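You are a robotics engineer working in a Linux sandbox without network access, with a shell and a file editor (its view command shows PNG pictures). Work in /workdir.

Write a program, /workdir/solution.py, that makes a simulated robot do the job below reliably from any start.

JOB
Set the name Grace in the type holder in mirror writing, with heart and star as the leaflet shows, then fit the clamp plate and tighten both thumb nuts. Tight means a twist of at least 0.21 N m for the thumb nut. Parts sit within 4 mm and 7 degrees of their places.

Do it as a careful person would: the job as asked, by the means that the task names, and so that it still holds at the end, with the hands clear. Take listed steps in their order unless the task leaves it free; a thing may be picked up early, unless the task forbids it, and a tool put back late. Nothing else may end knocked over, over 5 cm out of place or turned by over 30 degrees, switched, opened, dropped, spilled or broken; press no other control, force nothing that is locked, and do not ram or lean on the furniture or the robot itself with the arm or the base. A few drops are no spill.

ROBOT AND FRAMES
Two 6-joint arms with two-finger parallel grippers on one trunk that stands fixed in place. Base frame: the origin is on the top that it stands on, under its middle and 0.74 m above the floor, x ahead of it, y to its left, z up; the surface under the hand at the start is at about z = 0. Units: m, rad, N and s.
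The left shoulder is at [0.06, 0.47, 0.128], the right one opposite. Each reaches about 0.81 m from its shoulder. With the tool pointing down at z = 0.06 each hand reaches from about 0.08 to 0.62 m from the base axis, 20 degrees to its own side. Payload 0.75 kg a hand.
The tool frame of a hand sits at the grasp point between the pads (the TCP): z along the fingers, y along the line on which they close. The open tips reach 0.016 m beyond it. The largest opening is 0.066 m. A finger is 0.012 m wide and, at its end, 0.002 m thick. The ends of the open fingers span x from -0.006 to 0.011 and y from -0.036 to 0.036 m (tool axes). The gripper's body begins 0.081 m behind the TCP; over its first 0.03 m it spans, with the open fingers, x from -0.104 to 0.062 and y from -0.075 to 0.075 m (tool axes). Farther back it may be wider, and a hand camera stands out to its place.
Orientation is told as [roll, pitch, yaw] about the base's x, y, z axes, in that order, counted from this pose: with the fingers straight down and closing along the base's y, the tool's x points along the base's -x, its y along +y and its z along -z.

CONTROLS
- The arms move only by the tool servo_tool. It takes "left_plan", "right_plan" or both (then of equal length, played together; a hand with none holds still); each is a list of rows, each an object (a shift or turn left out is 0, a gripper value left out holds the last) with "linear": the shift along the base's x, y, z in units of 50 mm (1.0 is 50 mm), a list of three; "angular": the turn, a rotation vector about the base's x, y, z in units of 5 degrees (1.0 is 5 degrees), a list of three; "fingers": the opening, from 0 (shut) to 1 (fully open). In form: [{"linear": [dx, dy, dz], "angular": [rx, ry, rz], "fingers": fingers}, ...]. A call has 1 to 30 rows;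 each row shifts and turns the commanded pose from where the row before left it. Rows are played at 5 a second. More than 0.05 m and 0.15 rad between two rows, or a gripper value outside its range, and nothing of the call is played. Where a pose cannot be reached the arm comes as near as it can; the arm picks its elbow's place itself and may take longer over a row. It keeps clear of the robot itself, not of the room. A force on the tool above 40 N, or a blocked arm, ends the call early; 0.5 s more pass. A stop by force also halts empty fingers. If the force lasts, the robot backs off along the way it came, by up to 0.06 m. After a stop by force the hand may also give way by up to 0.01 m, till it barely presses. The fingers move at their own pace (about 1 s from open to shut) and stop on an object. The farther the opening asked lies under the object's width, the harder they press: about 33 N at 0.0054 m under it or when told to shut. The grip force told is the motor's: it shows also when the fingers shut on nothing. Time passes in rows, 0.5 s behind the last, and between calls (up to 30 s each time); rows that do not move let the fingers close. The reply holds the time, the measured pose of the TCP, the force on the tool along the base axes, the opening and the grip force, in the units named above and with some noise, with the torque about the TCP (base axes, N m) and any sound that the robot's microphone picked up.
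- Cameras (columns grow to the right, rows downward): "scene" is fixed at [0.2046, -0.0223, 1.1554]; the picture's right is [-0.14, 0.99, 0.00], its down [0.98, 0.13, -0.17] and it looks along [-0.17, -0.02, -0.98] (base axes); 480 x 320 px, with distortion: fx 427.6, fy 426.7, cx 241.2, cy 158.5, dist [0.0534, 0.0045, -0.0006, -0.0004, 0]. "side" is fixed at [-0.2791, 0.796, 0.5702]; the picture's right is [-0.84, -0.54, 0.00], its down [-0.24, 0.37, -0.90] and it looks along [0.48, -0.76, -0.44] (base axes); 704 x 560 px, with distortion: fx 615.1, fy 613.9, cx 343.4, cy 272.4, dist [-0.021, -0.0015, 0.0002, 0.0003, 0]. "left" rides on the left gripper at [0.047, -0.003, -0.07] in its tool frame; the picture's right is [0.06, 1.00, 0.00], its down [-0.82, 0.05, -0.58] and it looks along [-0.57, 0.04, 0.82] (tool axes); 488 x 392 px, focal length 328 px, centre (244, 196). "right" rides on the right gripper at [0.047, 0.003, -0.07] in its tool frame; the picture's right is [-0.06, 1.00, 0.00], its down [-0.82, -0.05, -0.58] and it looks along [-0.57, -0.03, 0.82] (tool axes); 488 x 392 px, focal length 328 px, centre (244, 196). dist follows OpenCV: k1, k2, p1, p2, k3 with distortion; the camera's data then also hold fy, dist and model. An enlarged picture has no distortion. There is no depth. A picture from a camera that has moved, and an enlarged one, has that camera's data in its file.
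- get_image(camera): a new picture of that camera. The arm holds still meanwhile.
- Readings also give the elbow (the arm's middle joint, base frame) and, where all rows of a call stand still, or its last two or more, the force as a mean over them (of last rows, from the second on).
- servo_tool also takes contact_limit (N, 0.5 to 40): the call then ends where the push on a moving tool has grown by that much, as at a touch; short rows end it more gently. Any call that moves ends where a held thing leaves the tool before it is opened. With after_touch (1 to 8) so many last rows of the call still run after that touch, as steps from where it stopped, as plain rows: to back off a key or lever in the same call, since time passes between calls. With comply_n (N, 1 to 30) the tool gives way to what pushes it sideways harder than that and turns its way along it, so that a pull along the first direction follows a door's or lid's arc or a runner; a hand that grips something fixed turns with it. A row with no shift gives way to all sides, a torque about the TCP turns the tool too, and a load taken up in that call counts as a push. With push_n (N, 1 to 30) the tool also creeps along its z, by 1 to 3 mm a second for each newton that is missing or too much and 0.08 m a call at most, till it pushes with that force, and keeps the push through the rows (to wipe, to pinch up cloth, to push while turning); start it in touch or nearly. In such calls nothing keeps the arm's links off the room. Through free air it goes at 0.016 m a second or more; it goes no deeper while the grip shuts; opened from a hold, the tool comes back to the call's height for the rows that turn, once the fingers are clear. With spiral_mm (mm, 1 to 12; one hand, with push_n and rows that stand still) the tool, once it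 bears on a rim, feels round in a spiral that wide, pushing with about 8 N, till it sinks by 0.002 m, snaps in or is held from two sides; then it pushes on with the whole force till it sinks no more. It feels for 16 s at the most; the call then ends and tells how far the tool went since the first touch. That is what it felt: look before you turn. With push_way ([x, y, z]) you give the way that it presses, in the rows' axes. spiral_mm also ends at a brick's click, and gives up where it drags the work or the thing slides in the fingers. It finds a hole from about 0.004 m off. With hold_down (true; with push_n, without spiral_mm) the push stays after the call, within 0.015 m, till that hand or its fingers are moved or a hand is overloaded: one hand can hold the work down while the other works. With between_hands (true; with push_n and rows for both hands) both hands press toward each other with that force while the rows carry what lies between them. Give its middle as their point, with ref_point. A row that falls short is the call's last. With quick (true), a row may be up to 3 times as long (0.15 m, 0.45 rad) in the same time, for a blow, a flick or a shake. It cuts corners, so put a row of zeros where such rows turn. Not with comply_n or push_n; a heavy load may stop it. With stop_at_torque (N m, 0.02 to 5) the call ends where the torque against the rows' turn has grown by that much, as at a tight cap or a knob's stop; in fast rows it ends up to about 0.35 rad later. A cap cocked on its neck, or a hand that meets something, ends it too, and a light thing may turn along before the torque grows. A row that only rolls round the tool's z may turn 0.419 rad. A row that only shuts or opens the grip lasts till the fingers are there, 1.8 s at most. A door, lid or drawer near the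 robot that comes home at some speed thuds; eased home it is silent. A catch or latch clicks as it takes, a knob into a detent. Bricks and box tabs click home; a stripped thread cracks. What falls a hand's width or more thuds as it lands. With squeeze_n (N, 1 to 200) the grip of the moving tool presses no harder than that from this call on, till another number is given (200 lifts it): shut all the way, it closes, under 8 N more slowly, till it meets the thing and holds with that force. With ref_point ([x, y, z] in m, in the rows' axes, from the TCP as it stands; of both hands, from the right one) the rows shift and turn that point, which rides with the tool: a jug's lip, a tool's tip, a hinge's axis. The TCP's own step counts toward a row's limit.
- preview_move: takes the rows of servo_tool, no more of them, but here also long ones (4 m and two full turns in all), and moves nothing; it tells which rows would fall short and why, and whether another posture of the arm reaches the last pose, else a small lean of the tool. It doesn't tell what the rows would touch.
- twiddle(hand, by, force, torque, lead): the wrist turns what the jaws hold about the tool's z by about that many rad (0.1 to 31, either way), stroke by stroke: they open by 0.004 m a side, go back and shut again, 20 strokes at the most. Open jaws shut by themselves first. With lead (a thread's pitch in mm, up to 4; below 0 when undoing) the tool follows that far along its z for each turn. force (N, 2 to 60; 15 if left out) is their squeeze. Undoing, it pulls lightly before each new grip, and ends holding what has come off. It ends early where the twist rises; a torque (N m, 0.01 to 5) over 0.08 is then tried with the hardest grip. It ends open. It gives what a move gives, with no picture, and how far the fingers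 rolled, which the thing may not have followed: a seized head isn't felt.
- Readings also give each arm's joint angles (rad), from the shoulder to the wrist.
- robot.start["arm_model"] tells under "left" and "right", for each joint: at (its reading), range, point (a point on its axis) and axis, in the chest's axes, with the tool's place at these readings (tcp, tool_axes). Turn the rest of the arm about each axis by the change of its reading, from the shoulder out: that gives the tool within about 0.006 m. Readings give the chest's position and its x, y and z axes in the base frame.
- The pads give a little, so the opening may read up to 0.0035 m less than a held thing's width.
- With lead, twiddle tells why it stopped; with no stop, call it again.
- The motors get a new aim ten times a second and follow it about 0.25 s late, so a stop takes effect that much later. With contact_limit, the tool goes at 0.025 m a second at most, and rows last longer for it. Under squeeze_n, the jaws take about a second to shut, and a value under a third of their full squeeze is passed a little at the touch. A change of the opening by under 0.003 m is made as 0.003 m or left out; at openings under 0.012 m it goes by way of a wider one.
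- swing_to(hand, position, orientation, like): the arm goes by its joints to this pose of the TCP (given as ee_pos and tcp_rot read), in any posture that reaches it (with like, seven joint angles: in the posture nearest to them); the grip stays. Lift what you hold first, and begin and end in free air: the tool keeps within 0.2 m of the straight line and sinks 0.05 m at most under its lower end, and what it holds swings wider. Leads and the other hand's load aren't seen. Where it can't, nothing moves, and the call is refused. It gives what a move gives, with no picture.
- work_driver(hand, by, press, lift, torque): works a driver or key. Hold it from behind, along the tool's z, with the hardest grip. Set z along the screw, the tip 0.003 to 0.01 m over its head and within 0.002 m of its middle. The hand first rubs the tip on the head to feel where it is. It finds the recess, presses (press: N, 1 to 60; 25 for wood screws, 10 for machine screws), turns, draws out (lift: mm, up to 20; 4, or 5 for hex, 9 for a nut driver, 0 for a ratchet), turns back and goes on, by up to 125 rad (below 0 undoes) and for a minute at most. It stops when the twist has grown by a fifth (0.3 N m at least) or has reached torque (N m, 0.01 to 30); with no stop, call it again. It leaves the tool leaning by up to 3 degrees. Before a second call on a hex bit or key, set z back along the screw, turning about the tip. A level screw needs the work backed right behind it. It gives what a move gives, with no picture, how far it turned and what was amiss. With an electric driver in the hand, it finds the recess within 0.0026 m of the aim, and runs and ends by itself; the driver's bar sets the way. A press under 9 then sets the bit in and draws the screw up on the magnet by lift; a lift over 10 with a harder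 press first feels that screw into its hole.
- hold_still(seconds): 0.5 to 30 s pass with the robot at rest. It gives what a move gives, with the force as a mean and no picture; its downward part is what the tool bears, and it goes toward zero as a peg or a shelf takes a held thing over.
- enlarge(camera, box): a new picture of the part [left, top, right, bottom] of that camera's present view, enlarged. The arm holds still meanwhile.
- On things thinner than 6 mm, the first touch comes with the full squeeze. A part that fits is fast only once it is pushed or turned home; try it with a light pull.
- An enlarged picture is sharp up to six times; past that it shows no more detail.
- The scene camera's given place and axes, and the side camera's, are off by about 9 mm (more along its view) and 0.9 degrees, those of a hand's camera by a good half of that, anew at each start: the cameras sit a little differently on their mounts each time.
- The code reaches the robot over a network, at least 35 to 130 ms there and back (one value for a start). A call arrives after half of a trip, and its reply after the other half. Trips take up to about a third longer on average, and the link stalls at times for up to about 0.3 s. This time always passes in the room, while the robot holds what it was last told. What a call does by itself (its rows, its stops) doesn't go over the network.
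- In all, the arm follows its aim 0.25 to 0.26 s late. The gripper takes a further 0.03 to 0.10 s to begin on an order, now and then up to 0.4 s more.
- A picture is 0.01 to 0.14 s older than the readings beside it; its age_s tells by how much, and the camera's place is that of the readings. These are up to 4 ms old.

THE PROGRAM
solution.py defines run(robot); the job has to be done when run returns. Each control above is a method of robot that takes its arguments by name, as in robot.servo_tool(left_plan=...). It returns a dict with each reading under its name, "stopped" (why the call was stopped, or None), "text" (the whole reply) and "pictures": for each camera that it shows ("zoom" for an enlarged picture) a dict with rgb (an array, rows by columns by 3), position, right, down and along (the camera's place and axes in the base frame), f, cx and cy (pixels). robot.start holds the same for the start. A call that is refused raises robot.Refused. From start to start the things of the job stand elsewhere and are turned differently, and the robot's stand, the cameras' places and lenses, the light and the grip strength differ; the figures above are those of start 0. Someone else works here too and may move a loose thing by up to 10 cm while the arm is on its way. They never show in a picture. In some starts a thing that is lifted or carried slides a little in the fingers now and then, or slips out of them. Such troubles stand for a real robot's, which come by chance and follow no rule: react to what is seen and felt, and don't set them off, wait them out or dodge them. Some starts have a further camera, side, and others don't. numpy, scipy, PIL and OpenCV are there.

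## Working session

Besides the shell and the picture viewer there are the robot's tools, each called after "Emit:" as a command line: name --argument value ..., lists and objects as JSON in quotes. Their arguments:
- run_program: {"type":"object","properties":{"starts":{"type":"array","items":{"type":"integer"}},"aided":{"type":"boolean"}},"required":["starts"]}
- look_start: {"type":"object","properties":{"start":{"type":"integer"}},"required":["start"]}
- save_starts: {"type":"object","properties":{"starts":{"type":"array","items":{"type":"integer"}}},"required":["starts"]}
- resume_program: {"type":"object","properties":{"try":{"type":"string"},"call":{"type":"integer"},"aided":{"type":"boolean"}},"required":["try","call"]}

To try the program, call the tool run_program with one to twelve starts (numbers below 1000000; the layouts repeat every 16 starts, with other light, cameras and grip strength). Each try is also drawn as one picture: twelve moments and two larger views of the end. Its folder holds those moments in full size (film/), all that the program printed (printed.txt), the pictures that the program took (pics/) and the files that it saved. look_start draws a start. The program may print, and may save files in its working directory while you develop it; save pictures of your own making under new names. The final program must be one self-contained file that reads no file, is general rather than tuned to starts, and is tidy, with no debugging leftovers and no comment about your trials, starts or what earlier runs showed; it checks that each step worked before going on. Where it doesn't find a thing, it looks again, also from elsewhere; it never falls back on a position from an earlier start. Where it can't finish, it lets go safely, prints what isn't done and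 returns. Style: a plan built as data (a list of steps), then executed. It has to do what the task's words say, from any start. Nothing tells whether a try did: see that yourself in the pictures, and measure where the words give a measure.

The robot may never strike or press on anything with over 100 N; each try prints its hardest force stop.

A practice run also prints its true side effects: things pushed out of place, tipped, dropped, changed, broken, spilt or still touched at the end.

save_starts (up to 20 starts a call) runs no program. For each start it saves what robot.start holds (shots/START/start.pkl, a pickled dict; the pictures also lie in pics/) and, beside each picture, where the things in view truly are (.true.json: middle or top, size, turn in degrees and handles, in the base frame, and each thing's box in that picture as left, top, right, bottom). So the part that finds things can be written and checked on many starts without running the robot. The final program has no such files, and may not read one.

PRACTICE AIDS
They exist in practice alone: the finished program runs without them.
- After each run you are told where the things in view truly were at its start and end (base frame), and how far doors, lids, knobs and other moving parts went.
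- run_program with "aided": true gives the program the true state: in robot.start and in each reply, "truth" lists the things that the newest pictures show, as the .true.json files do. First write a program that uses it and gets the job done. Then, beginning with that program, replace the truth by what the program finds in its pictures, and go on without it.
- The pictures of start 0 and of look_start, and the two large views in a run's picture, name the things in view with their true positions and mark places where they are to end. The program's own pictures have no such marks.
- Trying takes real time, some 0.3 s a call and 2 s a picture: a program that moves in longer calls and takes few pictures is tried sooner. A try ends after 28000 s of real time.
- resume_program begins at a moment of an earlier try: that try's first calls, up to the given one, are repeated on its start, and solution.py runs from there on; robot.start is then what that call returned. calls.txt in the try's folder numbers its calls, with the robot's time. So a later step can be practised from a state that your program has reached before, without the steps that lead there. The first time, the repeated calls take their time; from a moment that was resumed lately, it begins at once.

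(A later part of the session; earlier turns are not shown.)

```bash
cd /workdir && sed -n 1,420p src/80_job.py
```

```text
# ------------------------------------------------------------------ handling things

ROW = ["star", "E", "C", "A", "R", "G", "heart"]
STUDS = {"far nut": -STUD_OFFSET, "near nut": STUD_OFFSET}
SHAPES = {**TYPES, "holder": HOLDER, "plate": PLATE, "stud": STUD, **dict.fromkeys(STUDS, NUT)}
HALF_TURN = spin(Z, math.pi)
QUARTERS = [np.eye(4), HALF_TURN, spin(Z, 90 * DEG), spin(Z, -90 * DEG)]
TRAVEL_LEVEL, FIRM_TOUCH, CROWDED = 58 * MM, 13, 3

# How a thing is taken: its width and height, the fingers' opening, the height of their tips, the place of its middle
# along the tool's x, the turns about its own z at which it is the same to the fingers, and those of a grasp across it.
Grip = namedtuple("Grip", "width height opening tips ahead turns across", defaults=(MM, QUARTERS[:2], ()))
GRIPS = {
    **dict.fromkeys(TYPES, Grip(TYPE_BODY, TYPE_HEIGHT, 40 * MM, 11.5 * MM, across=QUARTERS[2:])),
    **dict.fromkeys(STUDS, Grip(2 * NUT_RADIUS, NUT_HEIGHT, 44 * MM, 3 * MM, 0.5 * MM,
                                [spin(Z, k * 20 * DEG) for k in range(18)])),
    "plate": Grip(PLATE_SIZE[1], PLATE_HEIGHT, 54 * MM, 0.5 * MM, 2 * MM),
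}


def ways_to_lie(name):
    """The shape and the grip for each way in which a type or a nut may lie after a fall."""
    if name in STUDS:
        return {"rim": (fallen_nut(90 * DEG), GRIPS[name]._replace(height=2 * NUT_RADIUS, tips=8 * MM, turns=QUARTERS[:2])),
                "head": (fallen_nut(math.pi), GRIPS[name]._replace(tips=6 * MM))}
    shape, slope = TYPES[name], 10 * DEG
    flat, sloping = ([base @ turn for turn in QUARTERS[2:]] for base in (shift(4.5 * MM), shift(6.5 * MM) @ spin(Y, -slope)))
    return {"side": (fallen_type(shape, 0, 90 * DEG), Grip(TYPE_FOOT, shape.width, 36 * MM, 7 * MM, across=flat)),
            "end": (fallen_type(shape, 90 * DEG, 90 * DEG + slope), Grip(TYPE_HEIGHT, 25 * MM, 36 * MM, 9 * MM, across=sloping)),
            "head": (fallen_type(shape, 90 * DEG, math.pi), Grip(TYPE_FOOT, TYPE_HEIGHT, 38 * MM, 9 * MM, across=QUARTERS[2:]))}


FALLEN = {name: {f"{name} on its {part}": way for part, way in ways_to_lie(name).items()} for name in (*TYPES, *STUDS)}
SHAPES.update({way: shape for ways in FALLEN.values() for way, (shape, _) in ways.items()})
GRIPS.update({way: grip for ways in FALLEN.values() for way, (_, grip) in ways.items()})
# To stand a thing up, the hand takes it leaning by the first angle and turns it by the second.
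LEAN, TIP = -42 * DEG, 82 * DEG

# Where the table is looked at from: a camera, and the bearing of the arms, counted toward the middle.
OUTLOOKS = [("scene", -45), ("scene", -80), *product(["right"], (25, 50, 75, 100, 0)), *product(["left"], (50, 75, 100))]


def grasp_of(name, lean=0.0):
    """The tool's pose in the frame of a thing that it takes, leaning about the line on which the fingers close."""
    grip = GRIPS[name]
    middle = shift(z=(grip.tips + grip.height) / 2)
    upright = DOWN @ shift(x=-grip.ahead, z=-FINGER_TIP - grip.tips)
    return shift(13 * MM * lean, 0, 4 * MM * abs(lean)) @ middle @ spin(Y, lean) @ invert(middle) @ upright


def within(miss, xyz, rpy):
    return (abs(miss) <= np.sqrt(np.diag(spread(xyz, rpy)))).all()


class Hands:
    """Finds, takes, carries and puts down things. `known` are those whose place on the map is believed,
    `unsure` those of them that may have fallen over, `placed` those that are in the holder.
    `barren` are the places where something was looked for in vain."""

    def __init__(self, robot):
        self.robot, self.world = robot, Map()
        self.arms = self.left, self.right = [Arm(robot, self.world, side) for side in ("left", "right")]
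        self.world.enter(("scene", "mount"), spread(12, 0.9))
        self.known, self.unsure, self.placed, self.barren = set(), set(), [], []
        self.chart, self.room = None, {}

    # -------------------------------------------------------------- seeing

    def survey(self, *names):
        """Look over the table, from one place after another, till these things are known."""
        for camera, bearing in OUTLOOKS:
            if self.known.issuperset(names):
                return
            for arm in self.arms:
                self.park(arm, bearing * DEG, 0.2)
            if camera == "scene":
                view = View(self.robot.get_image(camera=camera)["pictures"][camera])
                sight = Sight(view, camera, view.told, {"mount": np.eye(6)}, np.eye(4))
            else:
                arm = getattr(self, camera)
                if not arm.load:
                    arm.grip(FULL_OPENING)
                sight = arm.look()
            pose = self.world.camera(sight)
            self.take_in(Chart(enlargements(self.robot, camera, sight.view, pose), pose), sight)
        if not self.known.issuperset(names):
            raise Trouble("cannot find " + ", ".join(sorted(set(names) - self.known)))

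    def take_in(self, chart, sight):
        """Enter in the map what the chart shows of the things that are not known."""
        poses = self.world.poses
        lost = (GRIPS.keys() & poses.keys()) - self.known

        def vain_looks(pose):
            return sum(math.dist(pose[:2, 3], place[:2, 3]) < 25 * MM for place in self.barren)

        def new_nuts(*sketch):
            return [nut for nut in chart.patches(*sketch) if vain_looks(nut) < 2
                    and all(apart(nut, poses[name]) > 22 * MM for name in self.known & set(STUDS))]

        found = {**chart.types(), **dict(zip(["holder"], chart.holders())), **dict(zip(["plate"], chart.plates())),
                 **dict(zip([name for name in STUDS if name not in self.known], new_nuts("nut", 0.6, 4)))}
        self.unsure |= lost & found.keys() & STUDS.keys()
        if sight.sensor == "scene":
            for name in lost & FALLEN.keys() - found.keys():
                patches = (chart.patches("fallen type", 0.72, 2) if name in TYPES
                           else new_nuts("upturned nut", 0.5, 2) + new_nuts("fallen nut", 0.72, 5))
                if patches:
                    found[name] = min(patches, key=lambda patch: apart(patch, poses[name]) + vain_looks(patch))
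                    self.unsure.add(name)
            for place, arms, enough in (("spot", self.arms, 55 * MM), ("yard", [self.left], 150 * MM)):
                found[place], self.room[place] = chart.free_spot([arm.shoulder for arm in arms], enough)
            self.chart, self.known = chart, self.known - {"spot", "yard"}
        for name in sorted(set(found) - self.known):
            pose, doubt = found[name], spread((0, 0, 5), (14, 3, 0)) if name == "plate" else spread((0, 0, 0.3), (0.1, 0.1, 0))
            if name in lost:
                pose, doubt = self.raised(name, pose, chart.eye), 2 * doubt + spread((0, 0, 2), (3, 3, 0))
            self.world.sighted(name, sight, pose, doubt)
            self.known.add(name)

    def raised(self, name, pose, eye):
        """Where a thing is that seems to have this pose, if it lies on the holder, on what is in it or on the plate."""
        steps = np.outer(np.arange(50) * MM, (eye - pose[:3, 3]) / (eye - pose[:3, 3])[2])
        depths = [SHAPES[base].hides(self.world.poses[base], pose[:3, 3] + steps[1:], eye).sum()
                  for base in self.known & {"holder", "plate", *self.placed} - {name}]
        return shift(*steps[max(depths, default=0)]) @ pose

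    def screens(self, arm, sight, name):
        """The things that may hide part of the named one."""
        eye = invert(self.world.camera(sight))
        others = {other: eye @ self.world.poses[other] for other in ["holder"] + self.placed}
        if arm.load:
            others[arm.load] = invert(arm.mount) @ arm.hold
        return [(SHAPES[other], pose) for other, pose in others.items() if other != name]

    def see(self, arm, sight, name):
        """Find the thing in this picture and enter that in the map. Tells whether it was there."""
        guess, doubt, _ = self.world.expect(name, sight)
        screens = self.screens(arm, sight, name)
        found = locate(SHAPES[name], sight.view, guess, doubt, screens)
        if found.share < SHAPES[name].enough or found.count < 20:
            return False
        if name in TYPES and name not in self.placed:
            if any(fit(other, sight.view, guess, doubt, screens, start=found.pose).share > found.share + 0.04
                   for other in TYPES.values()):
                return False
        self.world.learn(name, sight, found)
        return True

    def see_load(self, arm, sight):
        """Find how the load sits between the fingers. Tells whether it is there."""
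        guess, axes, best = invert(arm.mount) @ arm.hold, np.kron(np.eye(2), arm.hold[:3, :3]), None
        for slack in (0.4, 2.5):
            doubt = axes.T @ spread(np.multiply((1, 0.5, 1), slack), (1, 2 * slack + 1, slack + 1)) @ axes
            found = locate(SHAPES[arm.load], sight.view, guess, doubt, self.screens(arm, sight, arm.load))
            best = found if best is None or found.share > best.share + 0.1 else best
            if best.share > 0.8:
                break
        if best.share < SHAPES[arm.load].enough:
            return False
        arm.hold = arm.mount @ best.pose
        return True

    def watch(self, arm, marks):
        """Take a picture and find the load and the marks in it. At least one of the marks has to show."""
        sight = arm.look()
        if arm.load and not self.see_load(arm, sight):
            raise Trouble(f"{arm.load} is not seen in the hand")
        for slack in (0, 3):
            self.world.loosen((arm.side, "local"), spread(slack, slack / 6))
            if any([self.see(arm, sight, name) for name in marks]) or not marks:
                return
        if marks[0] not in self.placed:
            self.known.discard(marks[0])
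            self.barren.append(self.world.poses[marks[0]])
        raise Trouble(f"{marks[0]} is not where it was")

    # -------------------------------------------------------------- moving

    def route(self, arm, pose):
        """The way to a pose of the tool: up, inward, round the shoulder, outward and down."""
        hanging = abs(arm.hold[2, 3]) + 0.1 * SHAPES[arm.load].radius if arm.load else FINGER_TIP
        start, end = (arm.polar(shift(z=max(0, TRAVEL_LEVEL + hanging - at[2, 3])) @ at) for at in (arm.pose, pose))
        trunk = arm.polar(np.eye(4))[1]
        crossing = (start[1] - trunk) * (end[1] - trunk) < 0
        between = []
        if crossing or abs(end[1] - start[1]) > 25 * DEG:
            radius = np.clip(min(start[0], end[0]), 0.2, 0.27 if crossing else REACH)
            between = [np.r_[radius, at[1], max(start[2], end[2]), at[3:]] for at in (start, end)]
        return [arm.from_polar(polar) for polar in (start, *between, end)] + [pose]

    def travel(self, arm, pose, opening=None):
        arm.move(*self.route(arm, pose), opening=opening)

    def park(self, arm, bearing=50 * DEG, height=0.12):
        """Draw the hand in to its shoulder, at a bearing that is counted toward the middle."""
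        inward = -np.sign(arm.shoulder[1])
        pose = arm.from_polar(np.array([0.21, inward * bearing, height, 0, 0, 0]))
        if apart(pose, arm.pose) > 20 * MM:
            self.travel(arm, pose)

    def go(self, arm, anchor, goal, marks, **options):
        """Move the load, or the empty tool, to a pose in the anchor's frame, and look. Gives the miss."""
        arm.move(self.world.poses[anchor] @ goal @ invert(arm.hold), **{"pace": SLOW, **options})
        self.watch(arm, marks)
        return gap(goal, invert(self.world.poses[anchor]) @ arm.pose @ arm.hold)

    def steer(self, arm, anchor, goal, marks, xyz, rpy):
        """Go there and correct, till the miss is within so many millimetres and degrees or hardly more."""
        sag = arm.sag
        for tries in range(7):
            miss = self.go(arm, anchor, goal, marks)
            if within(miss / (1 + 0.25 * tries), xyz, rpy):
                return
            if np.linalg.norm(miss[:3]) > 2.5 * MM and (arm.force > FIRM_TOUCH or tries > 3):
                break
        arm.sag = sag
        raise (Blocked if miss[2] > 2.5 * MM else Trouble)(f"the {arm.side} hand does not come to rest over {anchor}")

    def reaches(self, arm, pose):
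        return arm.reaches(*self.route(arm, pose @ shift(z=-60 * MM)), pose)

    # -------------------------------------------------------------- taking and putting down

    def crowding(self, name, grasp):
        """How many points of the open fingers would meet other things."""
        poses = self.world.poses
        fingers = apply(poses[name] @ grasp, finger_shape(GRIPS[name].opening + 3 * MM).points)
        return sum(SHAPES[other].hides(poses[other], fingers, poses[name][:3, 3] + Z).sum()
                   for other in self.known & SHAPES.keys() - {name})

    def choose(self, arm, name, turns, leans):
        """The grasp that is in reach, leaves the fingers room and is easiest on the wrist; None without any."""
        pose, grip = self.world.poses[name], GRIPS[name]
        least = min(self.crowding(name, turn @ grasp_of(name)) for turn in (*grip.turns, *grip.across))
        easy = -np.sign(arm.shoulder[1]) * 45 * DEG * (arm.polar(pose)[0] > 0.24)
        for lean in leans:
            grasps = [turn @ grasp_of(name, lean * DEG) for turn in turns]
            grasps = [grasp for grasp in grasps if self.crowding(name, grasp) <= max(least, CROWDED)]
            for grasp in sorted(grasps, key=lambda grasp: abs(arm.polar(pose @ grasp)[5] - easy))[:9]:
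                if self.reaches(arm, pose @ grasp):
                    return grasp
        return None

    def approach(self, arm, name, grasp):
        """Bring the open fingers round a thing, with the tool at `grasp` in its frame. Tells whether they had room."""
        world, grip = self.world, GRIPS[name]
        clear = grip.height - grip.tips + 5 * MM
        looks = [(20 * MM, 110 * MM)] * (arm.doubt(name, world.poses[name] @ grasp) > 8 * MM) + [(0, 45 * MM)]
        for back, height in looks:
            self.travel(arm, world.poses[name] @ grasp @ shift(back, 0, -clear - height), grip.opening)
            self.watch(arm, [name])
        if self.crowding(name, grasp) > CROWDED:
            return False
        if name == "plate":
            self.steer(arm, name, grasp @ shift(z=-clear), [name], (2, 2, 3), 2)
            for opening in (grip.opening, grip.width + 3 * MM):
                arm.grip(opening)
                overhang = abs(world.poses[name][2, 1]) * (opening - grip.width + 3 * MM) / 2
                miss = self.go(arm, name, grasp @ shift(z=0.5 * MM - overhang), [name], pace=SLOW / 2, touching=True)
                if miss[2] > PLATE_HEIGHT:
                    return False
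            return True
        with suppress(Blocked):
            self.steer(arm, name, grasp @ shift(z=-clear), [name], (2, 2, 3), 2)
            self.steer(arm, name, grasp, [name], 1.2, 1.5)
            return True
        return False

    def drag(self, arm, name):
        """Draw a thing toward open ground, with the shut fingers pressed on its top."""
        pose = self.world.poses[name]
        top = level(apply(pose, GRIPS[name].height * Z), yaw_of(arm.pose @ DOWN)) @ DOWN @ shift(-3 * MM, 0, -FINGER_TIP)
        arm.move(shift(z=30 * MM) @ top, pace=2 * SLOW)
        arm.grip(0)
        arm.move(shift(z=8 * MM) @ top, pace=SLOW)
        pressed = arm.lower(top, (0, 3, 6, 9))
        arm.move(shift(*(GRIPS[name].width / 2 + 14 * MM) * self.chart.way_out(pose)) @ pressed, pace=SLOW / 2, touching=True)
        arm.move(shift(z=30 * MM) @ arm.pose, pace=SLOW)
        self.known -= {name.split(" on its ")[0], name}

    def close_on(self, arm, name):
        """Shut the fingers. Tells whether they stopped at the thing; if not, they open again."""
        arm.grip(0)
        held = GRIPS[name].width / 2 < arm.opening < GRIPS[name].width + 1.5 * MM
        if not held:
            arm.grip(GRIPS[name].opening)
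        return held

    def pick(self, arm, name, turns, leans=(0,)):
        """Take a thing in one of these ways. Tells whether any of them was in reach."""
        grasp = self.choose(arm, name, turns, leans)
        if grasp is None:
            return False
        if not self.approach(arm, name, grasp):
            self.drag(arm, name)
            raise Trouble(f"the fingers had no room round {name}")
        hold = invert(arm.pose) @ self.world.poses[name]
        if not self.close_on(arm, name):
            self.world.loosen(name, spread((5, 8, 3), (10, 2, 4)))
            raise Trouble(f"the fingers did not close on {name}")
        arm.load, arm.hold = name, shift(y=invert(grasp)[1, 3] - hold[1, 3]) @ hold
        arm.move(shift(z=10 * MM) @ arm.pose, pace=SLOW)
        self.watch(arm, [])
        return True

    def take(self, name):
        """Take a thing in the plainest way that either arm manages. Gives that arm."""
        for turns, leans, arm in product((GRIPS[name].turns, GRIPS[name].across), ((0,), (20, -20)), self.arms):
            if self.pick(arm, name, turns, leans):
                return arm
        self.known.discard(name)
        raise Trouble(f"{name} is out of reach")

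    def release(self, arm, pose, doubt):
        """Let go of the load, which is then expected at this pose, and lift the hand."""
        name = arm.load
        arm.grip(GRIPS[name].width + 11 * MM)
        arm.load, arm.hold = None, np.eye(4)
        self.world.put(name, pose, doubt)
        arm.move(shift(z=30 * MM) @ arm.pose, pace=2 * SLOW)

    def put_down(self, arm, place="spot", ways=None):
        """Set the load on a free place, in the first of these ways that is in reach, and draw the hand back.
        If there is no room even at a second look, it goes back to where it was taken."""
        name, needed = arm.load, SHAPES[arm.load].radius + 2 * MM
        if self.room[place] < needed:
            self.known.discard(place)
        self.survey(place)
        goals = [self.world.poses[place] @ way for way in ways or GRIPS[name].turns]
        if self.room[place] < needed:
            goals = [self.world.poses[name]]
        goal = next((goal for goal in goals if self.reaches(arm, goal @ invert(arm.hold))), goals[0])
        self.travel(arm, shift(z=12 * MM) @ goal @ invert(arm.hold))
        self.see_load(arm, arm.look())
        arm.lower(goal @ invert(arm.hold), (3, 7, 11))
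        self.release(arm, shift(*gap(goal, arm.pose @ arm.hold)[:2]) @ goal, spread((3, 3, 0.2), (0.1, 0.1, 3)))
        self.park(arm)

    def inspect(self, name):
        """See from two sides how a thing lies. Enters that in the map and gives its name."""
        world, sights = self.world, []
        arm = min(self.arms, key=lambda arm: arm.polar(world.poses[name])[0])
        radius, bearing, height = arm.polar(world.poses[name])[:3]
        for yaw in (-55 * DEG, 55 * DEG):
            above = arm.from_polar(np.array([radius, bearing, height + 75 * MM, 0, 0, yaw]))
            self.travel(arm, above @ shift(25 * MM), FULL_OPENING)
            sights.append(arm.look())
        self.park(arm)

        def trial(way, turn):
            pose, share, evidence = world.poses[name] @ turn, 0.0, 0.0
            for sight, doubt in zip(sights, (world.expect(name, sights[0])[1] + spread((5, 5, 0), (0, 0, 18)), spread(2.5, 3))):
                camera = world.camera(sight)
                found = locate(SHAPES[way], sight.view, invert(camera) @ pose, doubt, self.screens(arm, sight, name))
                pose, share = camera @ found.pose, share + found.share / 2
                evidence += found.count * (found.share - 0.5)
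            return evidence, share, way, pose

        trials = [trial(way, turn) for way, turn in product((name, *FALLEN[name]), QUARTERS)]
        _, share, way, pose = max(trials, key=lambda each: each[0])
        self.known.discard(name)
        self.unsure.discard(name)
        if share < 0.55:
            self.barren.append(world.poses[name])
            raise Trouble(f"it is not clear how {name} lies")
        world.put(way, pose, spread((3, 3, 1.5), 2))
        return way

    def stand_up(self, name):
        """If a thing has fallen over, take it one stage nearer to standing: the right hand brings it to the free spot,
        the left one carries it to the yard, where the hand has room to lean, and tips it there toward its foot."""
        way = self.inspect(name)
        if way == name:
            self.known.add(name)
            return
        arm = self.take(way)
        self.known.discard("spot")
        if arm is self.right:
            self.put_down(arm)
        else:
            yard, tips = self.world.poses["yard"], GRIPS[way].tips
            leaning = shift(2 * MM, 0, tips + MM) @ spin(Y, LEAN) @ shift(z=-tips)
            yaws = [spin(Z, arm.polar(yard)[1] - yaw_of(yard) + yaw * DEG) for yaw in (90, -90, 45, -45, 0)]
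            self.put_down(arm, "yard", [yaw for yaw in yaws if self.reaches(arm, yard @ yaw @ leaning @ grasp_of(way))])
            if self.pick(arm, way, [leaning]):
                self.put_down(arm, "yard", [yaw @ tipped(SHAPES[way].points, TIP) for yaw in yaws])
        middle = apply(self.world.poses[way] @ SHAPES[way].rest, GRIPS[name].height / 2 * Z)
        self.world.put(name, level(middle * (1, 1, 0), yaw_of(self.world.poses[way])), spread((3, 3, 1), (2, 2, 0)))
        self.known.add(name)
        self.unsure.add(name)

    def fetch(self, name):
        """Get a thing into the right hand, held as it is to be fitted. What that hand cannot take so
        goes to the free spot first."""
        fitting = [HALF_TURN] if name in TYPES else GRIPS[name].turns, (0, -20, 20) if name == "plate" else (0,)
        if self.right.load == name:
            return
        for arm in self.arms:
            if arm.load:
                self.put_down(arm)
        self.survey(name, "holder", "spot")
        for _ in range(5):
            if name in self.unsure:
                self.stand_up(name)
        if name in self.unsure:
            raise Trouble(f"{name} does not stand up")
        self.park(self.left)
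        if not self.pick(self.right, name, *fitting):
            self.park(self.right)
            self.put_down(self.take(name))
            if not self.pick(self.right, name, *fitting):
                self.known.discard("spot")
                raise Trouble(f"{name} is out of reach where it was put")

    def recover(self):
        """After trouble: lift the hands and find out what they still hold. What is held awry is put down."""
        for arm in self.arms:
```

```bash
cd /workdir && sed -n 420,660p src/80_job.py
```

```text
        for arm in self.arms:
            name = arm.load
            if name and arm.opening < GRIPS[name].width / 2:
                self.world.poses[name], arm.load, arm.hold = arm.pose @ arm.hold, None, np.eye(4)
            if not arm.load:
                arm.grip(max(arm.opening, 40 * MM))
            arm.move(shift(z=np.clip(0.09 - arm.pose[2, 3], 0, 30 * MM)) @ arm.pose, pace=2 * SLOW)
            if arm.load and not self.see_load(arm, arm.look()):
                self.put_down(arm)
            if not arm.load:
                self.known.discard(name)


# ------------------------------------------------------------------ the job

# Where a part is aimed at one try after another, in parts of its play.
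NUDGES = [(0, 0), (0, 0), (1, 0), (-1, 0), (0, -1), (0, 1), (0, 0), (1, -1), (-1, 1), (-1, -1), (1, 1), (0, 0)]
# How far off the studs the held plate and a held nut look to the camera when they are centred on them.
PLATE_AIM, NUT_AIM = np.array([(0.4, 0), (0.2, -0.5)]) * MM

# The fingertips' height over the holder while they turn a nut, one stroke, and the part of it by which the hand
# is already turned when it sets a nut on its stud, so that the camera has the row in view.
TURNING_LEVEL, STROKE, ASKEW = 10.5 * MM, 160 * DEG, 90 * DEG
THREAD_START, PITCH = 11.7 * MM, MM
SNUG, TIGHT = 0.1, 0.31


class Job(Hands):
    def prepare(self, _):
        for bearing in (-45, -70, -20):
            for arm in self.arms:
                self.park(arm, bearing * DEG, 0.2)
            if all([arm.calibrate() for arm in self.arms]):
                return
        raise Trouble("the hand cameras do not show the fingers")

    def in_holder(self, name):
        return invert(self.world.poses["holder"]) @ self.world.poses[name]

    def facing(self, goal):
        """The goal for the load, turned so that the camera is on the side of the handle."""
        arm = self.right
        return max((goal @ turn for turn in GRIPS[arm.load].turns), key=lambda pose: (pose @ invert(arm.hold))[0, 0])

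    def hover(self, goal, marks):
        """Carry the load to a pose over the holder, and look."""
        self.survey("holder")
        self.travel(self.right, self.world.poses["holder"] @ goal @ invert(self.right.hold))
        self.watch(self.right, marks)

    def enter(self, entry, marks, play, depths):
        """Lower the load from the pose at which it meets its rim or stud to one depth after another, each with the
        millimetres by which it may fall short. Where it is held up, the next try allows for how far it drifted aside."""
        arm, drift = self.right, np.zeros(2)
        for nudge in NUDGES:
            aim = shift(*np.multiply(nudge, play) * MM - drift) @ entry
            self.steer(arm, "holder", shift(z=2 * MM) @ aim, marks, (*np.maximum(play, 0.6), 1.2), (1.5, 1.5, 0.8))
            for depth, short in np.multiply(depths, MM):
                miss = self.go(arm, "holder", shift(z=-depth) @ aim, marks, pace=SLOW / 2, touching=True)
                if miss[2] > short:
                    break
            else:
                return
            drift = (drift + np.clip(miss[:2], -MM, MM)) / 2
        raise Trouble(f"{arm.load} does not go in")

    def check(self, name, goal, marks, xyz, rpy):
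        """See that a part that was let go of sits where it should."""
        self.watch(self.right, marks)
        self.watch(self.right, [name])
        if not within(gap(goal, self.in_holder(name)), xyz, rpy):
            raise Trouble(f"{name} does not sit right")
        self.placed.append(name)

    def set_type(self, name):
        """Lower a type into the slot and slide it up to the one before it."""
        arm, end = self.right, -SLOT_SIZE[0] / 2
        if self.placed:
            end = self.in_holder(self.placed[-1])[0, 3] + TYPES[self.placed[-1]].width / 2
        goal, marks = shift(end + TYPES[name].width / 2, 0, -SLOT_DEPTH), ["holder"] + self.placed[-2:]
        spare, play = {ROW[0]: (6 * MM, 2), ROW[-1]: (0.6 * MM, 0.5)}.get(name, (3 * MM, 1.2))
        entry = shift(spare, 0, SLOT_DEPTH) @ goal
        self.fetch(name)
        self.hover(shift(7 * MM, 0, 26 * MM) @ entry, marks)
        self.steer(arm, "holder", shift(6 * MM, 0, 21 * MM) @ entry, marks, (2, 3, 4), 2)
        self.steer(arm, "holder", shift(4 * MM, 0, 7 * MM) @ entry, marks, 2, 2)
        self.enter(entry, marks, (play, 0.4), [(4.7, 2.7), (9, 5.2)])
        miss = self.go(arm, "holder", shift(-3 * MM, 1.5 * MM) @ goal, marks, pace=SLOW / 3, touching=True)
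        pose = self.world.poses["holder"] @ shift(max(miss[0] - 3 * MM, 0), miss[1] + 1.5 * MM) @ goal
        self.release(arm, pose, spread((1.2, 0.7, 1), (0.6, 0.6, 1.5)))
        self.check(name, goal, marks, (2.5, 2, 3.5), 5)

    def measure_holder(self, _):
        """See the empty holder from the side, and from its handle as the hand will come to it."""
        self.survey("holder")
        self.measure_row(None)
        self.hover(shift(-40 * MM, 0, 75 * MM) @ HALF_TURN @ DOWN, ["holder"])

    def measure_row(self, _):
        """See from the side how the types stand between the slot's ends and the studs."""
        self.world.loosen("holder", spread((1.5, 0, 0.5), 0))
        for x in (-15 * MM, 15 * MM):
            self.hover(shift(x, 0, 120 * MM) @ spin(Z, 90 * DEG) @ DOWN, self.placed + ["holder"])

    def fit_plate(self, name):
        """Lower the plate over both studs and the types."""
        arm, marks = self.right, ROW[:5]
        self.fetch(name)
        goal = self.facing(np.eye(4))
        self.hover(shift(z=35 * MM) @ goal, marks)
        self.steer(arm, "holder", shift(z=STUD_HEIGHT + 6 * MM) @ goal, marks, 2, 1)
        self.enter(shift(*PLATE_AIM, STUD_HEIGHT) @ goal, marks, (0.7, 0.6), [(3.4, 2.3)])
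        for y in np.array([1.5, 1, 0, 2, -1]) * MM:
            if self.go(arm, "holder", shift(0, y, 7 * MM) @ goal, marks, pace=SLOW / 2, touching=True)[2] < 3 * MM:
                break
        else:
            raise Trouble("the plate does not go over the types")
        self.go(arm, "holder", shift(0, MM, MM) @ goal, marks, pace=SLOW / 2, touching=True)
        self.release(arm, self.world.poses["holder"] @ goal, spread((0.7, 0.7, 1.5), 0.7))
        self.check(name, goal, marks, (2.5, 2.5, 3.8), 2.5)

    def start_nut(self, name, marks):
        """Find the stud, set the nut on it and give it a first stroke."""
        arm, world = self.right, self.world
        self.fetch(name)
        askew = spin(Z, -ASKEW) @ self.facing(np.eye(4))
        aside = shift(STUDS[name], 12 * MM, STUD_HEIGHT + 20 * MM) @ askew
        self.hover(shift(z=10 * MM) @ aside, marks)
        world.put_on("holder", "stud", shift(STUDS[name]), spread((1.2, 0.8, 0.3), 0.1))
        self.steer(arm, "holder", aside, marks + ["stud"], 2, 2)
        entry = shift(*self.in_holder("stud")[:2, 3] + NUT_AIM, STUD_HEIGHT) @ askew
        self.steer(arm, "holder", shift(z=7 * MM) @ entry, marks, 2, 2)
        self.enter(entry, marks, (0.6, 0.6), [(3.4, 2.4), (7.3, 5.3)])
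        arm.load, arm.hold = None, np.eye(4)
        world.put_on("holder", name, shift(z=THREAD_START - STUD_HEIGHT) @ entry, spread((0.5, 0.5, 1), 1))
        self.placed.append(name)
        self.stroke(name, marks, SNUG, ASKEW)

    def stroke(self, name, marks, torque, begun=0.0):
        """Turn the gripped nut, briskly while it runs free and in small steps once it bears, then open the fingers
        and turn them back. Tells whether the nut is down and has taken the torque."""
        arm, bears = self.right, False
        start = arm.aim[5] - begun
        arm.roll(8 * DEG)
        felt = [0.0] * 7 + [arm.torque]
        while arm.aim[5] < start + STROKE - DEG and not bears:
            if max(felt[-2:]) < SNUG:
                arm.roll(start + STROKE - arm.aim[5], stop_at_torque=SNUG)
                felt += [0.0, SNUG]
            else:
                arm.roll(np.clip((torque - arm.torque) / 0.02, 2, 8) * DEG)
                felt.append(arm.torque)
                bears = np.mean(felt[-3:]) >= torque or np.mean(felt[-8:]) >= 0.83 * torque
        cocked = bears and self.in_holder(name)[2, 3] > PLATE_HEIGHT + 3 * MM
        if cocked:
            arm.roll(start - arm.aim[5] - 40 * DEG)
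        turn = arm.aim[5] - start - begun
        self.world.poses[name] = self.world.poses[name] @ spin(Z, -turn) @ shift(z=-PITCH * turn / (2 * math.pi))
        self.world.loosen(name, spread(0.25, (0.2, 0.2, 5)))
        arm.grip(GRIPS[name].width + 11 * MM)
        sight = arm.look()
        for mark in marks:
            self.see(arm, sight, mark)
        arm.roll(start - arm.aim[5], quick=True)
        return bears and not cocked

    def turn_nut(self, name, torque):
        """Screw a nut down till it takes this torque."""
        arm, marks = self.right, (ROW[:2] if STUDS[name] < 0 else ROW[:-3:-1]) + ["plate"]
        grasp = shift(z=TURNING_LEVEL + FINGER_TIP) @ HALF_TURN @ DOWN
        if name not in self.placed:
            self.start_nut(name, marks)
        else:
            self.hover(shift(STUDS[name] + 40 * MM, 0, 40 * MM) @ grasp, marks)
            self.steer(arm, "holder", shift(STUDS[name], 0, 22 * MM) @ grasp, marks, (2, 2, 3), 2)
        for _ in range(24):
            axis = shift(*self.in_holder(name)[:2, 3]) @ grasp @ invert(arm.wrist)
            self.steer(arm, "holder", axis, marks + [name], (1.2, 1.2, 1.8), (1.2, 1.2, 5))
            if not self.close_on(arm, name):
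                self.placed.remove(name)
                self.known.discard(name)
                raise Trouble(f"{name} is not on its stud")
            if self.stroke(name, marks, torque):
                arm.move(shift(z=30 * MM) @ arm.pose, pace=2 * SLOW)
                return
        raise Trouble(f"{name} does not get tight")

    def screw_on(self, name):
        self.turn_nut(name, SNUG)

    def tighten(self, name):
        self.turn_nut(name, TIGHT)

    def leave(self, _):
        """Put down whatever is held and draw the hands back."""
        for arm in self.arms:
            if arm.load:
                self.put_down(arm)
            self.park(arm, height=0.2)


TRIES = 10
PLAN = [
    ("find the hand cameras' places", Job.prepare, None),
    ("measure the holder", Job.measure_holder, None),
    *((f"set the type {name}", Job.set_type, name) for name in ROW[:-1]),
    ("measure the gap that is left", Job.measure_row, None),
    (f"set the type {ROW[-1]}", Job.set_type, ROW[-1]),
    ("measure the row", Job.measure_row, None),
    ("fit the clamp plate", Job.fit_plate, "plate"),
    *((f"screw on the {name}", Job.screw_on, name) for name in STUDS),
    *((f"tighten the {name}", Job.tighten, name) for name in STUDS),
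]


def attempt(job, words, action, name):
    """Do one step, and try again after trouble. Tells whether it was done."""
    for tries in range(TRIES):
        try:
            if tries:
                job.recover()
            action(job, name)
            return True
        except (Trouble, job.robot.Refused) as trouble:
            print(f"{words}: {trouble}")
    return False


def run(robot):
    job, steps = Job(robot), list(PLAN)
    while steps and attempt(job, *steps[0]):
        steps.pop(0)
    if not attempt(job, "clear the hands", Job.leave, None):
        steps.append(("clear the hands",))
    print("Not done: " + "; ".join(step[0] for step in steps) if steps else "Done.")
```

```bash
cd /workdir && cat src/60_arm.py && cat dev/tail.py && cat dev/s13.py dev/e15.py dev/resume.py
```

```text
# ------------------------------------------------------------------ the arms

DOWN = frame(np.diag([-1.0, 1.0, -1.0]))
JOINTS = [0, 1, 3, 4, 5, 6]
# How far friction holds each joint behind its command, and how much that grows with the hand's radius.
FRICTION_LAG, LAG_GROWTH = np.array([(2.5, 7.5, 5.5, 2, 3.5, 1.8), (0, 27, 0, 0, 0, 0)]) * 1e-3
SMALLEST_TURN, MOST_SAG = 1.5e-3, 0.08
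LOCAL_ERROR = spread(1, 0.3)
FULL_OPENING = 66 * MM
FAST, SLOW = 28 * MM, 6 * MM
NEAREST, REACH = 0.158, 0.56


class Trouble(Exception):
    """A step did not work as meant."""


class Blocked(Trouble):
    """The hand rests on something before it is down."""


class Arm:
    """An arm with its gripper and camera. Poses given to it are true ones, as far as the map knows them.
    `command` is the pose that the robot was last told, `sag` how far the joints come to rest short of it."""

    def __init__(self, robot, world, side):
        self.robot, self.world, self.side = robot, world, side
        model, chest = robot.start["arm_model"][side], np.array(robot.start["chest position"])
        self.zero = np.array(model["at"])[JOINTS]
        self.pivots, self.axes = np.array(model["point"])[JOINTS] + chest, unit(np.array(model["axis"])[JOINTS])
        self.rest = frame(squared(model["tool_axes"]), model["tcp"] + chest)
        self.shoulder = self.pivots[1] * (1, 1, 0)
        offsets, reach = np.diag((np.array([2, 1.5, 1.5, 3, 2.5, 2.5]) * DEG) ** 2), self.chain(self.zero)[1][:3]
        world.enter((side, "joints"), np.linalg.inv(np.linalg.inv(offsets) + reach.T @ reach / (5 * MM) ** 2))
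        world.enter((side, "tool"), spread(3, 0.3))
        world.enter((side, "local"), LOCAL_ERROR)
        self.note(robot.start)
        self.command = level(self.reading[:3, 3], yaw_of(self.reading @ DOWN)) @ DOWN
        self.aim, self.sag = self.angles, self.solve(self.command, self.angles, true=False) - self.angles
        self.told_mount = invert(self.reading) @ View(robot.start["pictures"][side]).told
        self.mount = self.told_mount
        self.load, self.hold, self.adrift = None, np.eye(4), False

    def chain(self, angles):
        """The tool's pose at these joint angles, and its Jacobian."""
        turns = Rotation.from_rotvec(self.axes * (angles - self.zero)[:, None]).as_matrix()
        pose, axes, pivots = np.eye(4), [], []
        for turn, axis, pivot in zip(turns, self.axes, self.pivots):
            axes.append(pose[:3, :3] @ axis)
            pivots.append(apply(pose, pivot))
            pose = pose @ frame(turn, pivot - turn @ pivot)
        pose = pose @ self.rest
        return pose, np.c_[np.cross(axes, pose[:3, 3] - pivots), axes].T

    def lever(self, pose, jacobian):
        return {"joints": jacobian, "tool": np.kron(np.eye(2), pose[:3, :3]), "local": np.eye(6)}

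    def solve(self, pose, angles, true=True):
        """The joint readings, near the given ones, at which the tool has this true (or read) pose."""
        for _ in range(30):
            reading, jacobian = self.chain(angles)
            miss = gap(moved(reading, true * self.world.error_of(self.side, self.lever(reading, jacobian))), pose)
            step = np.linalg.solve(jacobian.T @ jacobian + 1e-6 * np.eye(6), jacobian.T @ miss)
            angles = angles + step * 0.3 / max(0.3, abs(step).max())
            if abs(step).max() < 1e-4:
                break
        return angles

    def note(self, reply):
        turn = Rotation.from_euler("xyz", reply[self.side + "_tcp_rot"]).as_matrix()
        self.reading = frame(turn, reply[self.side + "_ee_pos"]) @ DOWN
        self.angles = self.solve(self.reading, np.array(reply[self.side + "_joint angles"])[JOINTS], true=False)
        self.opening = reply[self.side + "_gripper_width"]
        self.force = np.linalg.norm(reply[self.side + "_ft_force"])
        self.torque = -self.reading[:3, 2] @ reply[self.side + "_ft_torque"]

    @property
    def pose(self):
        return moved(self.reading, self.world.error_of(self.side, self.lever(*self.chain(self.angles))))

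    @property
    def wrist(self):
        """The point of the wrist's axis that lies beside the tool's origin, in the tool's frame."""
        return shift(*-self.world.errors[self.world.slots[self.side, "tool"]][:2])

    def doubt(self, name, pose):
        """How far off a thing would seem to be, as a standard deviation, with the tool at this pose."""
        reading, jacobian = self.chain(self.solve(pose, self.angles))
        sight = Sight(None, self.side, reading, self.lever(reading, jacobian), self.mount)
        return math.sqrt(np.diag(self.world.expect(name, sight)[1])[:3].max())

    def polar(self, pose):
        """Radius, bearing and height about the shoulder's axis, and the tool's turn relative to that bearing."""
        x, y, z = pose[:3, 3] - self.shoulder
        bearing = math.atan2(y, x)
        return np.r_[math.hypot(x, y), bearing, z, untwist(spin(Z, -bearing) @ pose @ DOWN)[3:]]

    def from_polar(self, polar):
        return level(self.shoulder, polar[1]) @ twist(np.r_[polar[0], 0, polar[2:]]) @ DOWN

    def path(self, poses, pace):
        """The pose for each row of a move through these poses, sweeping round the shoulder."""
        path = [self.pose]
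        for pose in poses:
            start, end = self.polar(path[-1]), self.polar(pose)
            turn = np.linalg.norm(end[3:] - start[3:] + Z * (end[1] - start[1]))
            count = max(1, math.ceil(np.linalg.norm(gap(path[-1], pose)[:3]) / pace), math.ceil(turn / 0.12))
            path += [self.from_polar(polar) for polar in np.linspace(start, end, count + 1)[1:]]
        return path[1:]

    def reaches(self, *poses):
        """Whether the arm can go through these poses with something to spare."""
        if not NEAREST < self.polar(poses[-1] @ shift(z=-0.1))[0] < REACH:
            return False
        angles, readings = self.angles, []
        for pose in self.path(poses, 80 * MM):
            angles = self.solve(pose, angles)
            readings.append(self.chain(angles + self.sag)[0])
        readings = [self.command] + readings[::-math.ceil(len(readings) / 30)][::-1]
        rows = [row_of(gap(*pair)) for pair in zip(readings, readings[1:])]
        try:
            return "every row is in reach" in self.robot.preview_move(**{self.side + "_plan": rows})["text"]
        except self.robot.Refused:
            return False

    def move(self, *poses, pace=FAST, opening=None, touching=False):
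        """Go through the poses. Each joint is led by its lag, given time to arrive and then left slack.
        Raises Trouble if the robot ends the move early."""
        if self.adrift:
            self.settle()
        before, self.aim, commands, heading = self.reading, self.angles, [], np.zeros(6)
        for pose in self.path(poses, pace):
            last, self.aim = self.aim, self.solve(pose, self.aim)
            change = np.clip((self.aim - last) / SMALLEST_TURN, -1, 1)
            heading = np.where(change * heading > 0, np.clip(heading + change, -1, 1), change)
            commands.append(self.aim + (FRICTION_LAG + LAG_GROWTH * self.polar(pose)[0]) * heading)
        stopped = self.play(self.rows(commands + [commands[-1]] * (2 if pace > SLOW else 1) + [self.aim], opening))
        way, miss = gap(before, self.reading), gap(self.chain(self.aim)[0], self.reading)
        kept = math.exp(-np.linalg.norm(way[:3]) / 0.4 - np.linalg.norm(way[3:]) / 3 - 0.05 * touching)
        self.world.fade((self.side, "local"), kept, LOCAL_ERROR)
        if stopped:
            raise Trouble(f"the {self.side} arm was stopped: {stopped}")
        if not touching:
            astray = np.linalg.norm(miss[:3]) > 5 * MM or np.linalg.norm(miss[3:]) > DEG
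            self.sag = np.clip(self.sag + (self.aim - self.angles) * (1 if astray else 0.5), -MOST_SAG, MOST_SAG)

    def lower(self, pose, depths):
        """Go so many millimetres under a pose, deeper and deeper, till the hand is held up. Gives the last aim."""
        for depth in depths:
            aim = shift(z=-depth * MM) @ pose
            self.move(aim, pace=SLOW, touching=True)
            if gap(aim, self.pose)[2] > 2.5 * MM:
                break
        return aim

    def settle(self):
        """Tell the robot outright the pose that it is in, so that its command is known again."""
        command = self.chain(self.angles + self.sag)[0]
        turn = Rotation.from_matrix((command @ DOWN)[:3, :3]).as_euler("xyz")
        with suppress(self.robot.Refused):
            reply = self.robot.swing_to(hand=self.side, position=command[:3, 3].tolist(), orientation=turn.tolist(),
                                        like=np.insert(self.angles, 2, 0).tolist())
            self.note(reply)
            if not reply["stopped"]:
                self.command, self.adrift = command, False

    def roll(self, angle, **options):
        """Turn the wrist alone, about the tool's z."""
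        halves = [self.aim + np.eye(6)[5] * angle * part for part in (0.5, 1)]
        self.aim = halves[1]
        if self.play(self.rows(halves, turn=0.44 if "quick" in options else 0.148), **options):
            self.aim = np.r_[halves[1][:5], self.angles[5]]

    def grip(self, opening):
        self.play([row_of(np.zeros(6), opening)])

    def rows(self, commands, opening=None, turn=0.148):
        """The rows that take the joints through these angles."""
        rows = []
        for angles in commands:
            step = gap(self.command, self.chain(angles + self.sag)[0])
            parts = math.ceil(max(np.linalg.norm(step[:3]) / 0.048, np.linalg.norm(step[3:]) / turn, 1))
            rows += [row_of(step / parts, opening)] * parts
            self.command = moved(self.command, step)
        return rows

    def play(self, rows, **options):
        """Gives the reason if the robot ends the rows early. It then goes on from where the arm is."""
        for first in range(0, len(rows), 30):
            reply = self.robot.servo_tool(**{self.side + "_plan": rows[first:first + 30]}, **options)
            self.note(reply)
            if reply["stopped"] or "out of reach" in reply["text"]:
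                self.aim, self.command, self.adrift = self.angles, self.chain(self.angles + self.sag / 2)[0], True
            if reply["stopped"]:
                return reply["stopped"]
        return None

    def look(self):
        view = View(self.robot.get_image(camera=self.side)["pictures"][self.side])
        self.reading = view.told @ invert(self.told_mount)
        self.angles = self.solve(self.reading, self.angles, true=False)
        for body in finger_bodies(self.opening):
            view.blank(apply(invert(self.mount), body))
        return Sight(view, self.side, self.reading, self.lever(*self.chain(self.angles)), self.mount)

    def calibrate(self):
        """Find how the camera sits on the hand from the outline of the fingers. Tells whether that worked."""
        view, fingers = View(self.robot.get_image(camera=self.side)["pictures"][self.side]), finger_shape(self.opening)
        told = invert(self.told_mount)
        found = max((fit(fingers, view, told, spread(6, 0.35), reach=7 * MM, start=shift(*np.multiply(offset, MM)) @ told)
                     for offset in product((-6, 0, 6), (-6, 0, 6), (-14, 0, 14))), key=lambda found: found.count)
        self.mount = invert(found.pose)
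        return found.share > 0.8


def row_of(step, opening=None):
    row = {"linear": (step[:3] / 0.05).tolist(), "angular": (step[3:] / (5 * DEG)).tolist()}
    return row if opening is None else {**row, "fingers": min(1.0, opening / FULL_OPENING)}


# ---- dev only
import pickle as _pickle, time as _time, traceback as _tb, base64 as _b64, zlib as _z
np.set_printoptions(precision=2, suppress=True, linewidth=200)
def mmdeg(v): return np.r_[v[:3]*1e3, np.degrees(v[3:])]
class _Log:
    def __init__(s, robot):
        s.r=robot; s.log=[('start',{},s.strip(robot.start))]; s.start=robot.start; s.Refused=robot.Refused; s.notes=[]; s.last=robot.start; s.lines=[]; s.base=globals().get('BASE',0)
    def strip(s, r):
        d=dict(r); d['pictures']={c:{k:v for k,v in p.items() if k!='rgb'} for c,p in r.get('pictures',{}).items()}; return d
    def __getattr__(s, name):
        def f(**k):
            try: r=getattr(s.r,name)(**k)
            except s.Refused as e:
                s.log.append((name,k,{'refused':str(e)})); s.say('REFUSED',name,e); raise
            s.log.append((name,k,s.strip(r)))
            if 'time' in r: s.last=r
            if r.get('stopped') or name=='swing_to' or (name!='preview_move' and 'out of reach' in r.get('text','')) or 'sound' in r.get('text',''): s.say('  !',name,r.get('stopped'),[l for l in r['text'].split('\n') if 'sound' in l or 'rolled' in l])
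            return r
        return f
    def say(s,*a): s.lines.append('%d t%.0f '%(len(s.log)-1,s.last.get('time',0))+' '.join(str(x) for x in a))
    def save(s): _pickle.dump((s.log,s.notes),open('log.pkl','wb')); open('trace.txt','w').write('\n'.join(s.lines)+'\n')
_locate=locate
def locate(shape,view,guess,doubt,screens=()):
    t=_time.process_time(); f=_locate(shape,view,guess,doubt,screens)
    nm=lambda sh:next(k for k,v in {**TYPES,**{k:v for k,v in globals().items() if isinstance(v,Shape)},**{k:v for k,v in SHAPES.items() if ' on its ' in k}}.items() if v is sh)
    LOG.notes.append(dict(kind='fit',call=len(LOG.log)-1,shape=nm(shape),guess=guess,doubt=doubt,fit=tuple(f),screens=[(nm(a),b) for a,b in screens],clear=cv2.imencode('.png',view.clear)[1],cpu=_time.process_time()-t))
    return f
def _trace(cls,name,show):
    f=getattr(cls,name)
    def g(self,*a,**k):
        r=f(self,*a,**k); LOG.say(' ',name,*show(self,r,*a)); return r
    setattr(cls,name,g)
def _fits(): return ' '.join('%s%.2f'%(n['shape'][:2],n['fit'][1]) for n in LOG.notes if n['kind']=='fit' and n['call']==len(LOG.log)-1)
_trace(Hands,'go',lambda s,r,arm,anchor,goal,marks:(arm.side[0],anchor,(goal[:3,3]*1e3).round(1),'miss',mmdeg(r).round(1),'F',LOG.last.get(arm.side+'_ft_force'),_fits()))
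_trace(Hands,'pick',lambda s,r,arm,name,*a:(arm.side,name,r,mmdeg(untwist(DOWN@arm.hold)).round(1),arm.opening))
_trace(Hands,'put_down',lambda s,r,arm,*a:(arm.side,*a[:1],LOG.last[arm.side+'_ft_force']))
def _best():
    N=[n for n in LOG.notes if n['kind']=='fit' and n['call']==len(LOG.log)-1]; b={}
    for x,y in zip(N[::2],N[1::2]): b[x['shape'][-4:]]=max(b.get(x['shape'][-4:],(0,)),(round((x['fit'][1]+y['fit'][1])/2,2),round(x['fit'][1],2),round(y['fit'][1],2)))
    return b
_trace(Hands,'inspect',lambda s,r,name:(r,mmdeg(untwist(s.world.poses[r])).round(),_best()))
_trace(Hands,'take_in',lambda s,r,chart,sight:(sorted(s.known),'unsure',s.unsure,'room %s'%np.round(list(s.room.values()),3),[s.world.poses[k][:2,3].round(2) for k in('spot','yard') if k in s.world.poses],' '.join('%s%.2f'%(r[1][:2],r[0]+.7) for r in sorted(getattr(chart,'readings',[]),key=lambda r:-r[0])[:11])))
_trace(Hands,'drag',lambda s,r,arm,name:(name,s.chart.way_out(s.world.poses[name]),[l[2].get(arm.side+'_ft_force') for l in LOG.log[-4:]]))
_trace(Job,'stroke',lambda s,r,name,*a:(name,r,mmdeg(untwist(s.in_holder(name))).round(1),_fits(),'tool',mmdeg(s.world.errors[s.world.slots['right','tool']]).round(2),'sag',(s.right.sag*1e3).round()))
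_trace(Job,'hover',lambda s,r,*a:(_fits(),'rowX',np.array([s.in_holder(n)[0,3]*1e3 for n in s.placed if n in ROW]).round(1)))
_enter=Job.enter
def _e(s,entry,*a): LOG.say('  enter',(entry[:3,3]*1e3).round(1)); return _enter(s,entry,*a)
Job.enter=_e
_trace(Job,'check',lambda s,r,name,goal,*a:(name,mmdeg(gap(goal,s.in_holder(name))).round(1),_fits()))
_trace(Arm,'roll',lambda s,r,a:(round(a/DEG),'T',round(s.torque,2),'F',LOG.last['right_ft_force'],'pos',(s.reading[:3,3]*1e3).round(1),np.degrees(s.reading[:2,2]).round(1),s.opening))
_print=print
def print(*a): LOG.say('##',*a); _print(LOG.lines[-1][:220])
def _state(job): return dict(world=job.world.__dict__,arms=[{k:v for k,v in a.__dict__.items() if k not in('robot','world')} for a in job.arms],job={k:v for k,v in job.__dict__.items() if k not in('robot','world','arms','left','right','chart')})
_attempt=attempt
def attempt(job,words,action,name):
    LOG.say('STEP',words); LOG.notes.append(dict(kind='state',call=len(LOG.log)-1+LOG.base,step=words,state=_pickle.dumps(_state(job))))
    r=_attempt(job,words,action,name); LOG.save(); return r
if 'STATE' in globals():
    def _init(job,robot):
        S=_pickle.loads(_z.decompress(_b64.b64decode(STATE))); job.robot=robot; job.world=Map(); job.world.__dict__.update(S['world']); job.unsure=set(); job.barren=[]; job.__dict__.update(S['job']); job.room=job.room if isinstance(job.room,dict) else dict(spot=job.room,yard=.15)
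        job.arms=job.left,job.right=[Arm.__new__(Arm) for _ in range(2)]
        for a,d in zip(job.arms,S['arms']): a.__dict__.update(d,robot=robot,world=job.world)
        if 'LOST' in globals():
            for a in job.arms:
                a.note(robot.start); a.aim=a.angles; a.command=a.chain(a.angles+a.sag)[0]; a.adrift=True
            a=getattr(job,LOST[0]); a.load=LOST[1]; a.hold=invert(HALF_TURN@grasp_of(LOST[1])); a.settle(); a.grip(0); job.recover()
    Job.__init__=_init; PLAN=PLAN[([p[0] for p in PLAN]+['clear the hands']).index(STEP):]
if 'UNTIL' in globals(): PLAN=PLAN[:[p[0] for p in PLAN].index(UNTIL)+1]
_run=run
def run(robot):
    global LOG
    LOG=_Log(robot)
    try: _run(LOG)
    except Exception: _print(_tb.format_exc())
    finally:
        LOG.save(); _print('calls',len(LOG.log),'time',LOG.last['time'],'cpu',round(_time.process_time(),1))
from s11 import *
for f in sorted(glob.glob('tmp/mos/047*'))[:11]+firsts()[::4]:
    ch=cached(f); print(f[8:31],*['| '+k[:3]+' '+' '.join('%.2f@%.0f,%.0f'%tuple(r) for r in sc(ch,k,n)) for k,n in(('nut',3),('upturned nut',2),('fallen nut',4))])

# dev: drop the nut on purpose at several places
TRIES=30
_hover0=Job.hover
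def _hover1(self,goal,marks):
    arm=self.right
    if arm.load and DROPS:
        dx,dy=DROPS.pop(0); at=lambda x,y:self.world.poses['holder']@shift(x*MM,y*MM)@goal@invert(arm.hold)
        self.travel(arm,at(dx+30,dy)); arm.move(at(dx-40,dy),opening=45*MM); arm.grip(0)
        raise Trouble('dropped on purpose %d %d'%(dx,dy))
    return _hover0(self,goal,marks)
Job.hover=_hover1
# python3 dev/resume.py RUN "step words" ["until words"] [extra files] : build a dev program that starts at that step
import sys,glob,pickle,base64,zlib,os
d=glob.glob('/workdir/runs/'+sys.argv[1]+'*')[0]; L,N=pickle.load(open(d+'/log.pkl','rb'))
n=[n for n in N if n['kind']=='state' and sys.argv[2] in n['step']][0]
s='\nSTATE=%r\nSTEP=%r\nBASE=%d\n'%(base64.b64encode(zlib.compress(n['state'])).decode(),n['step'],n['call'])
if len(sys.argv)>3 and sys.argv[3]: s+='UNTIL=%r\n'%sys.argv[3]
open('/workdir/tmp/state.py','w').write(s); os.system('/workdir/build.sh dev tmp/state.py '+' '.join(sys.argv[4:])); print('resume',os.path.basename(d),n['call'])
```

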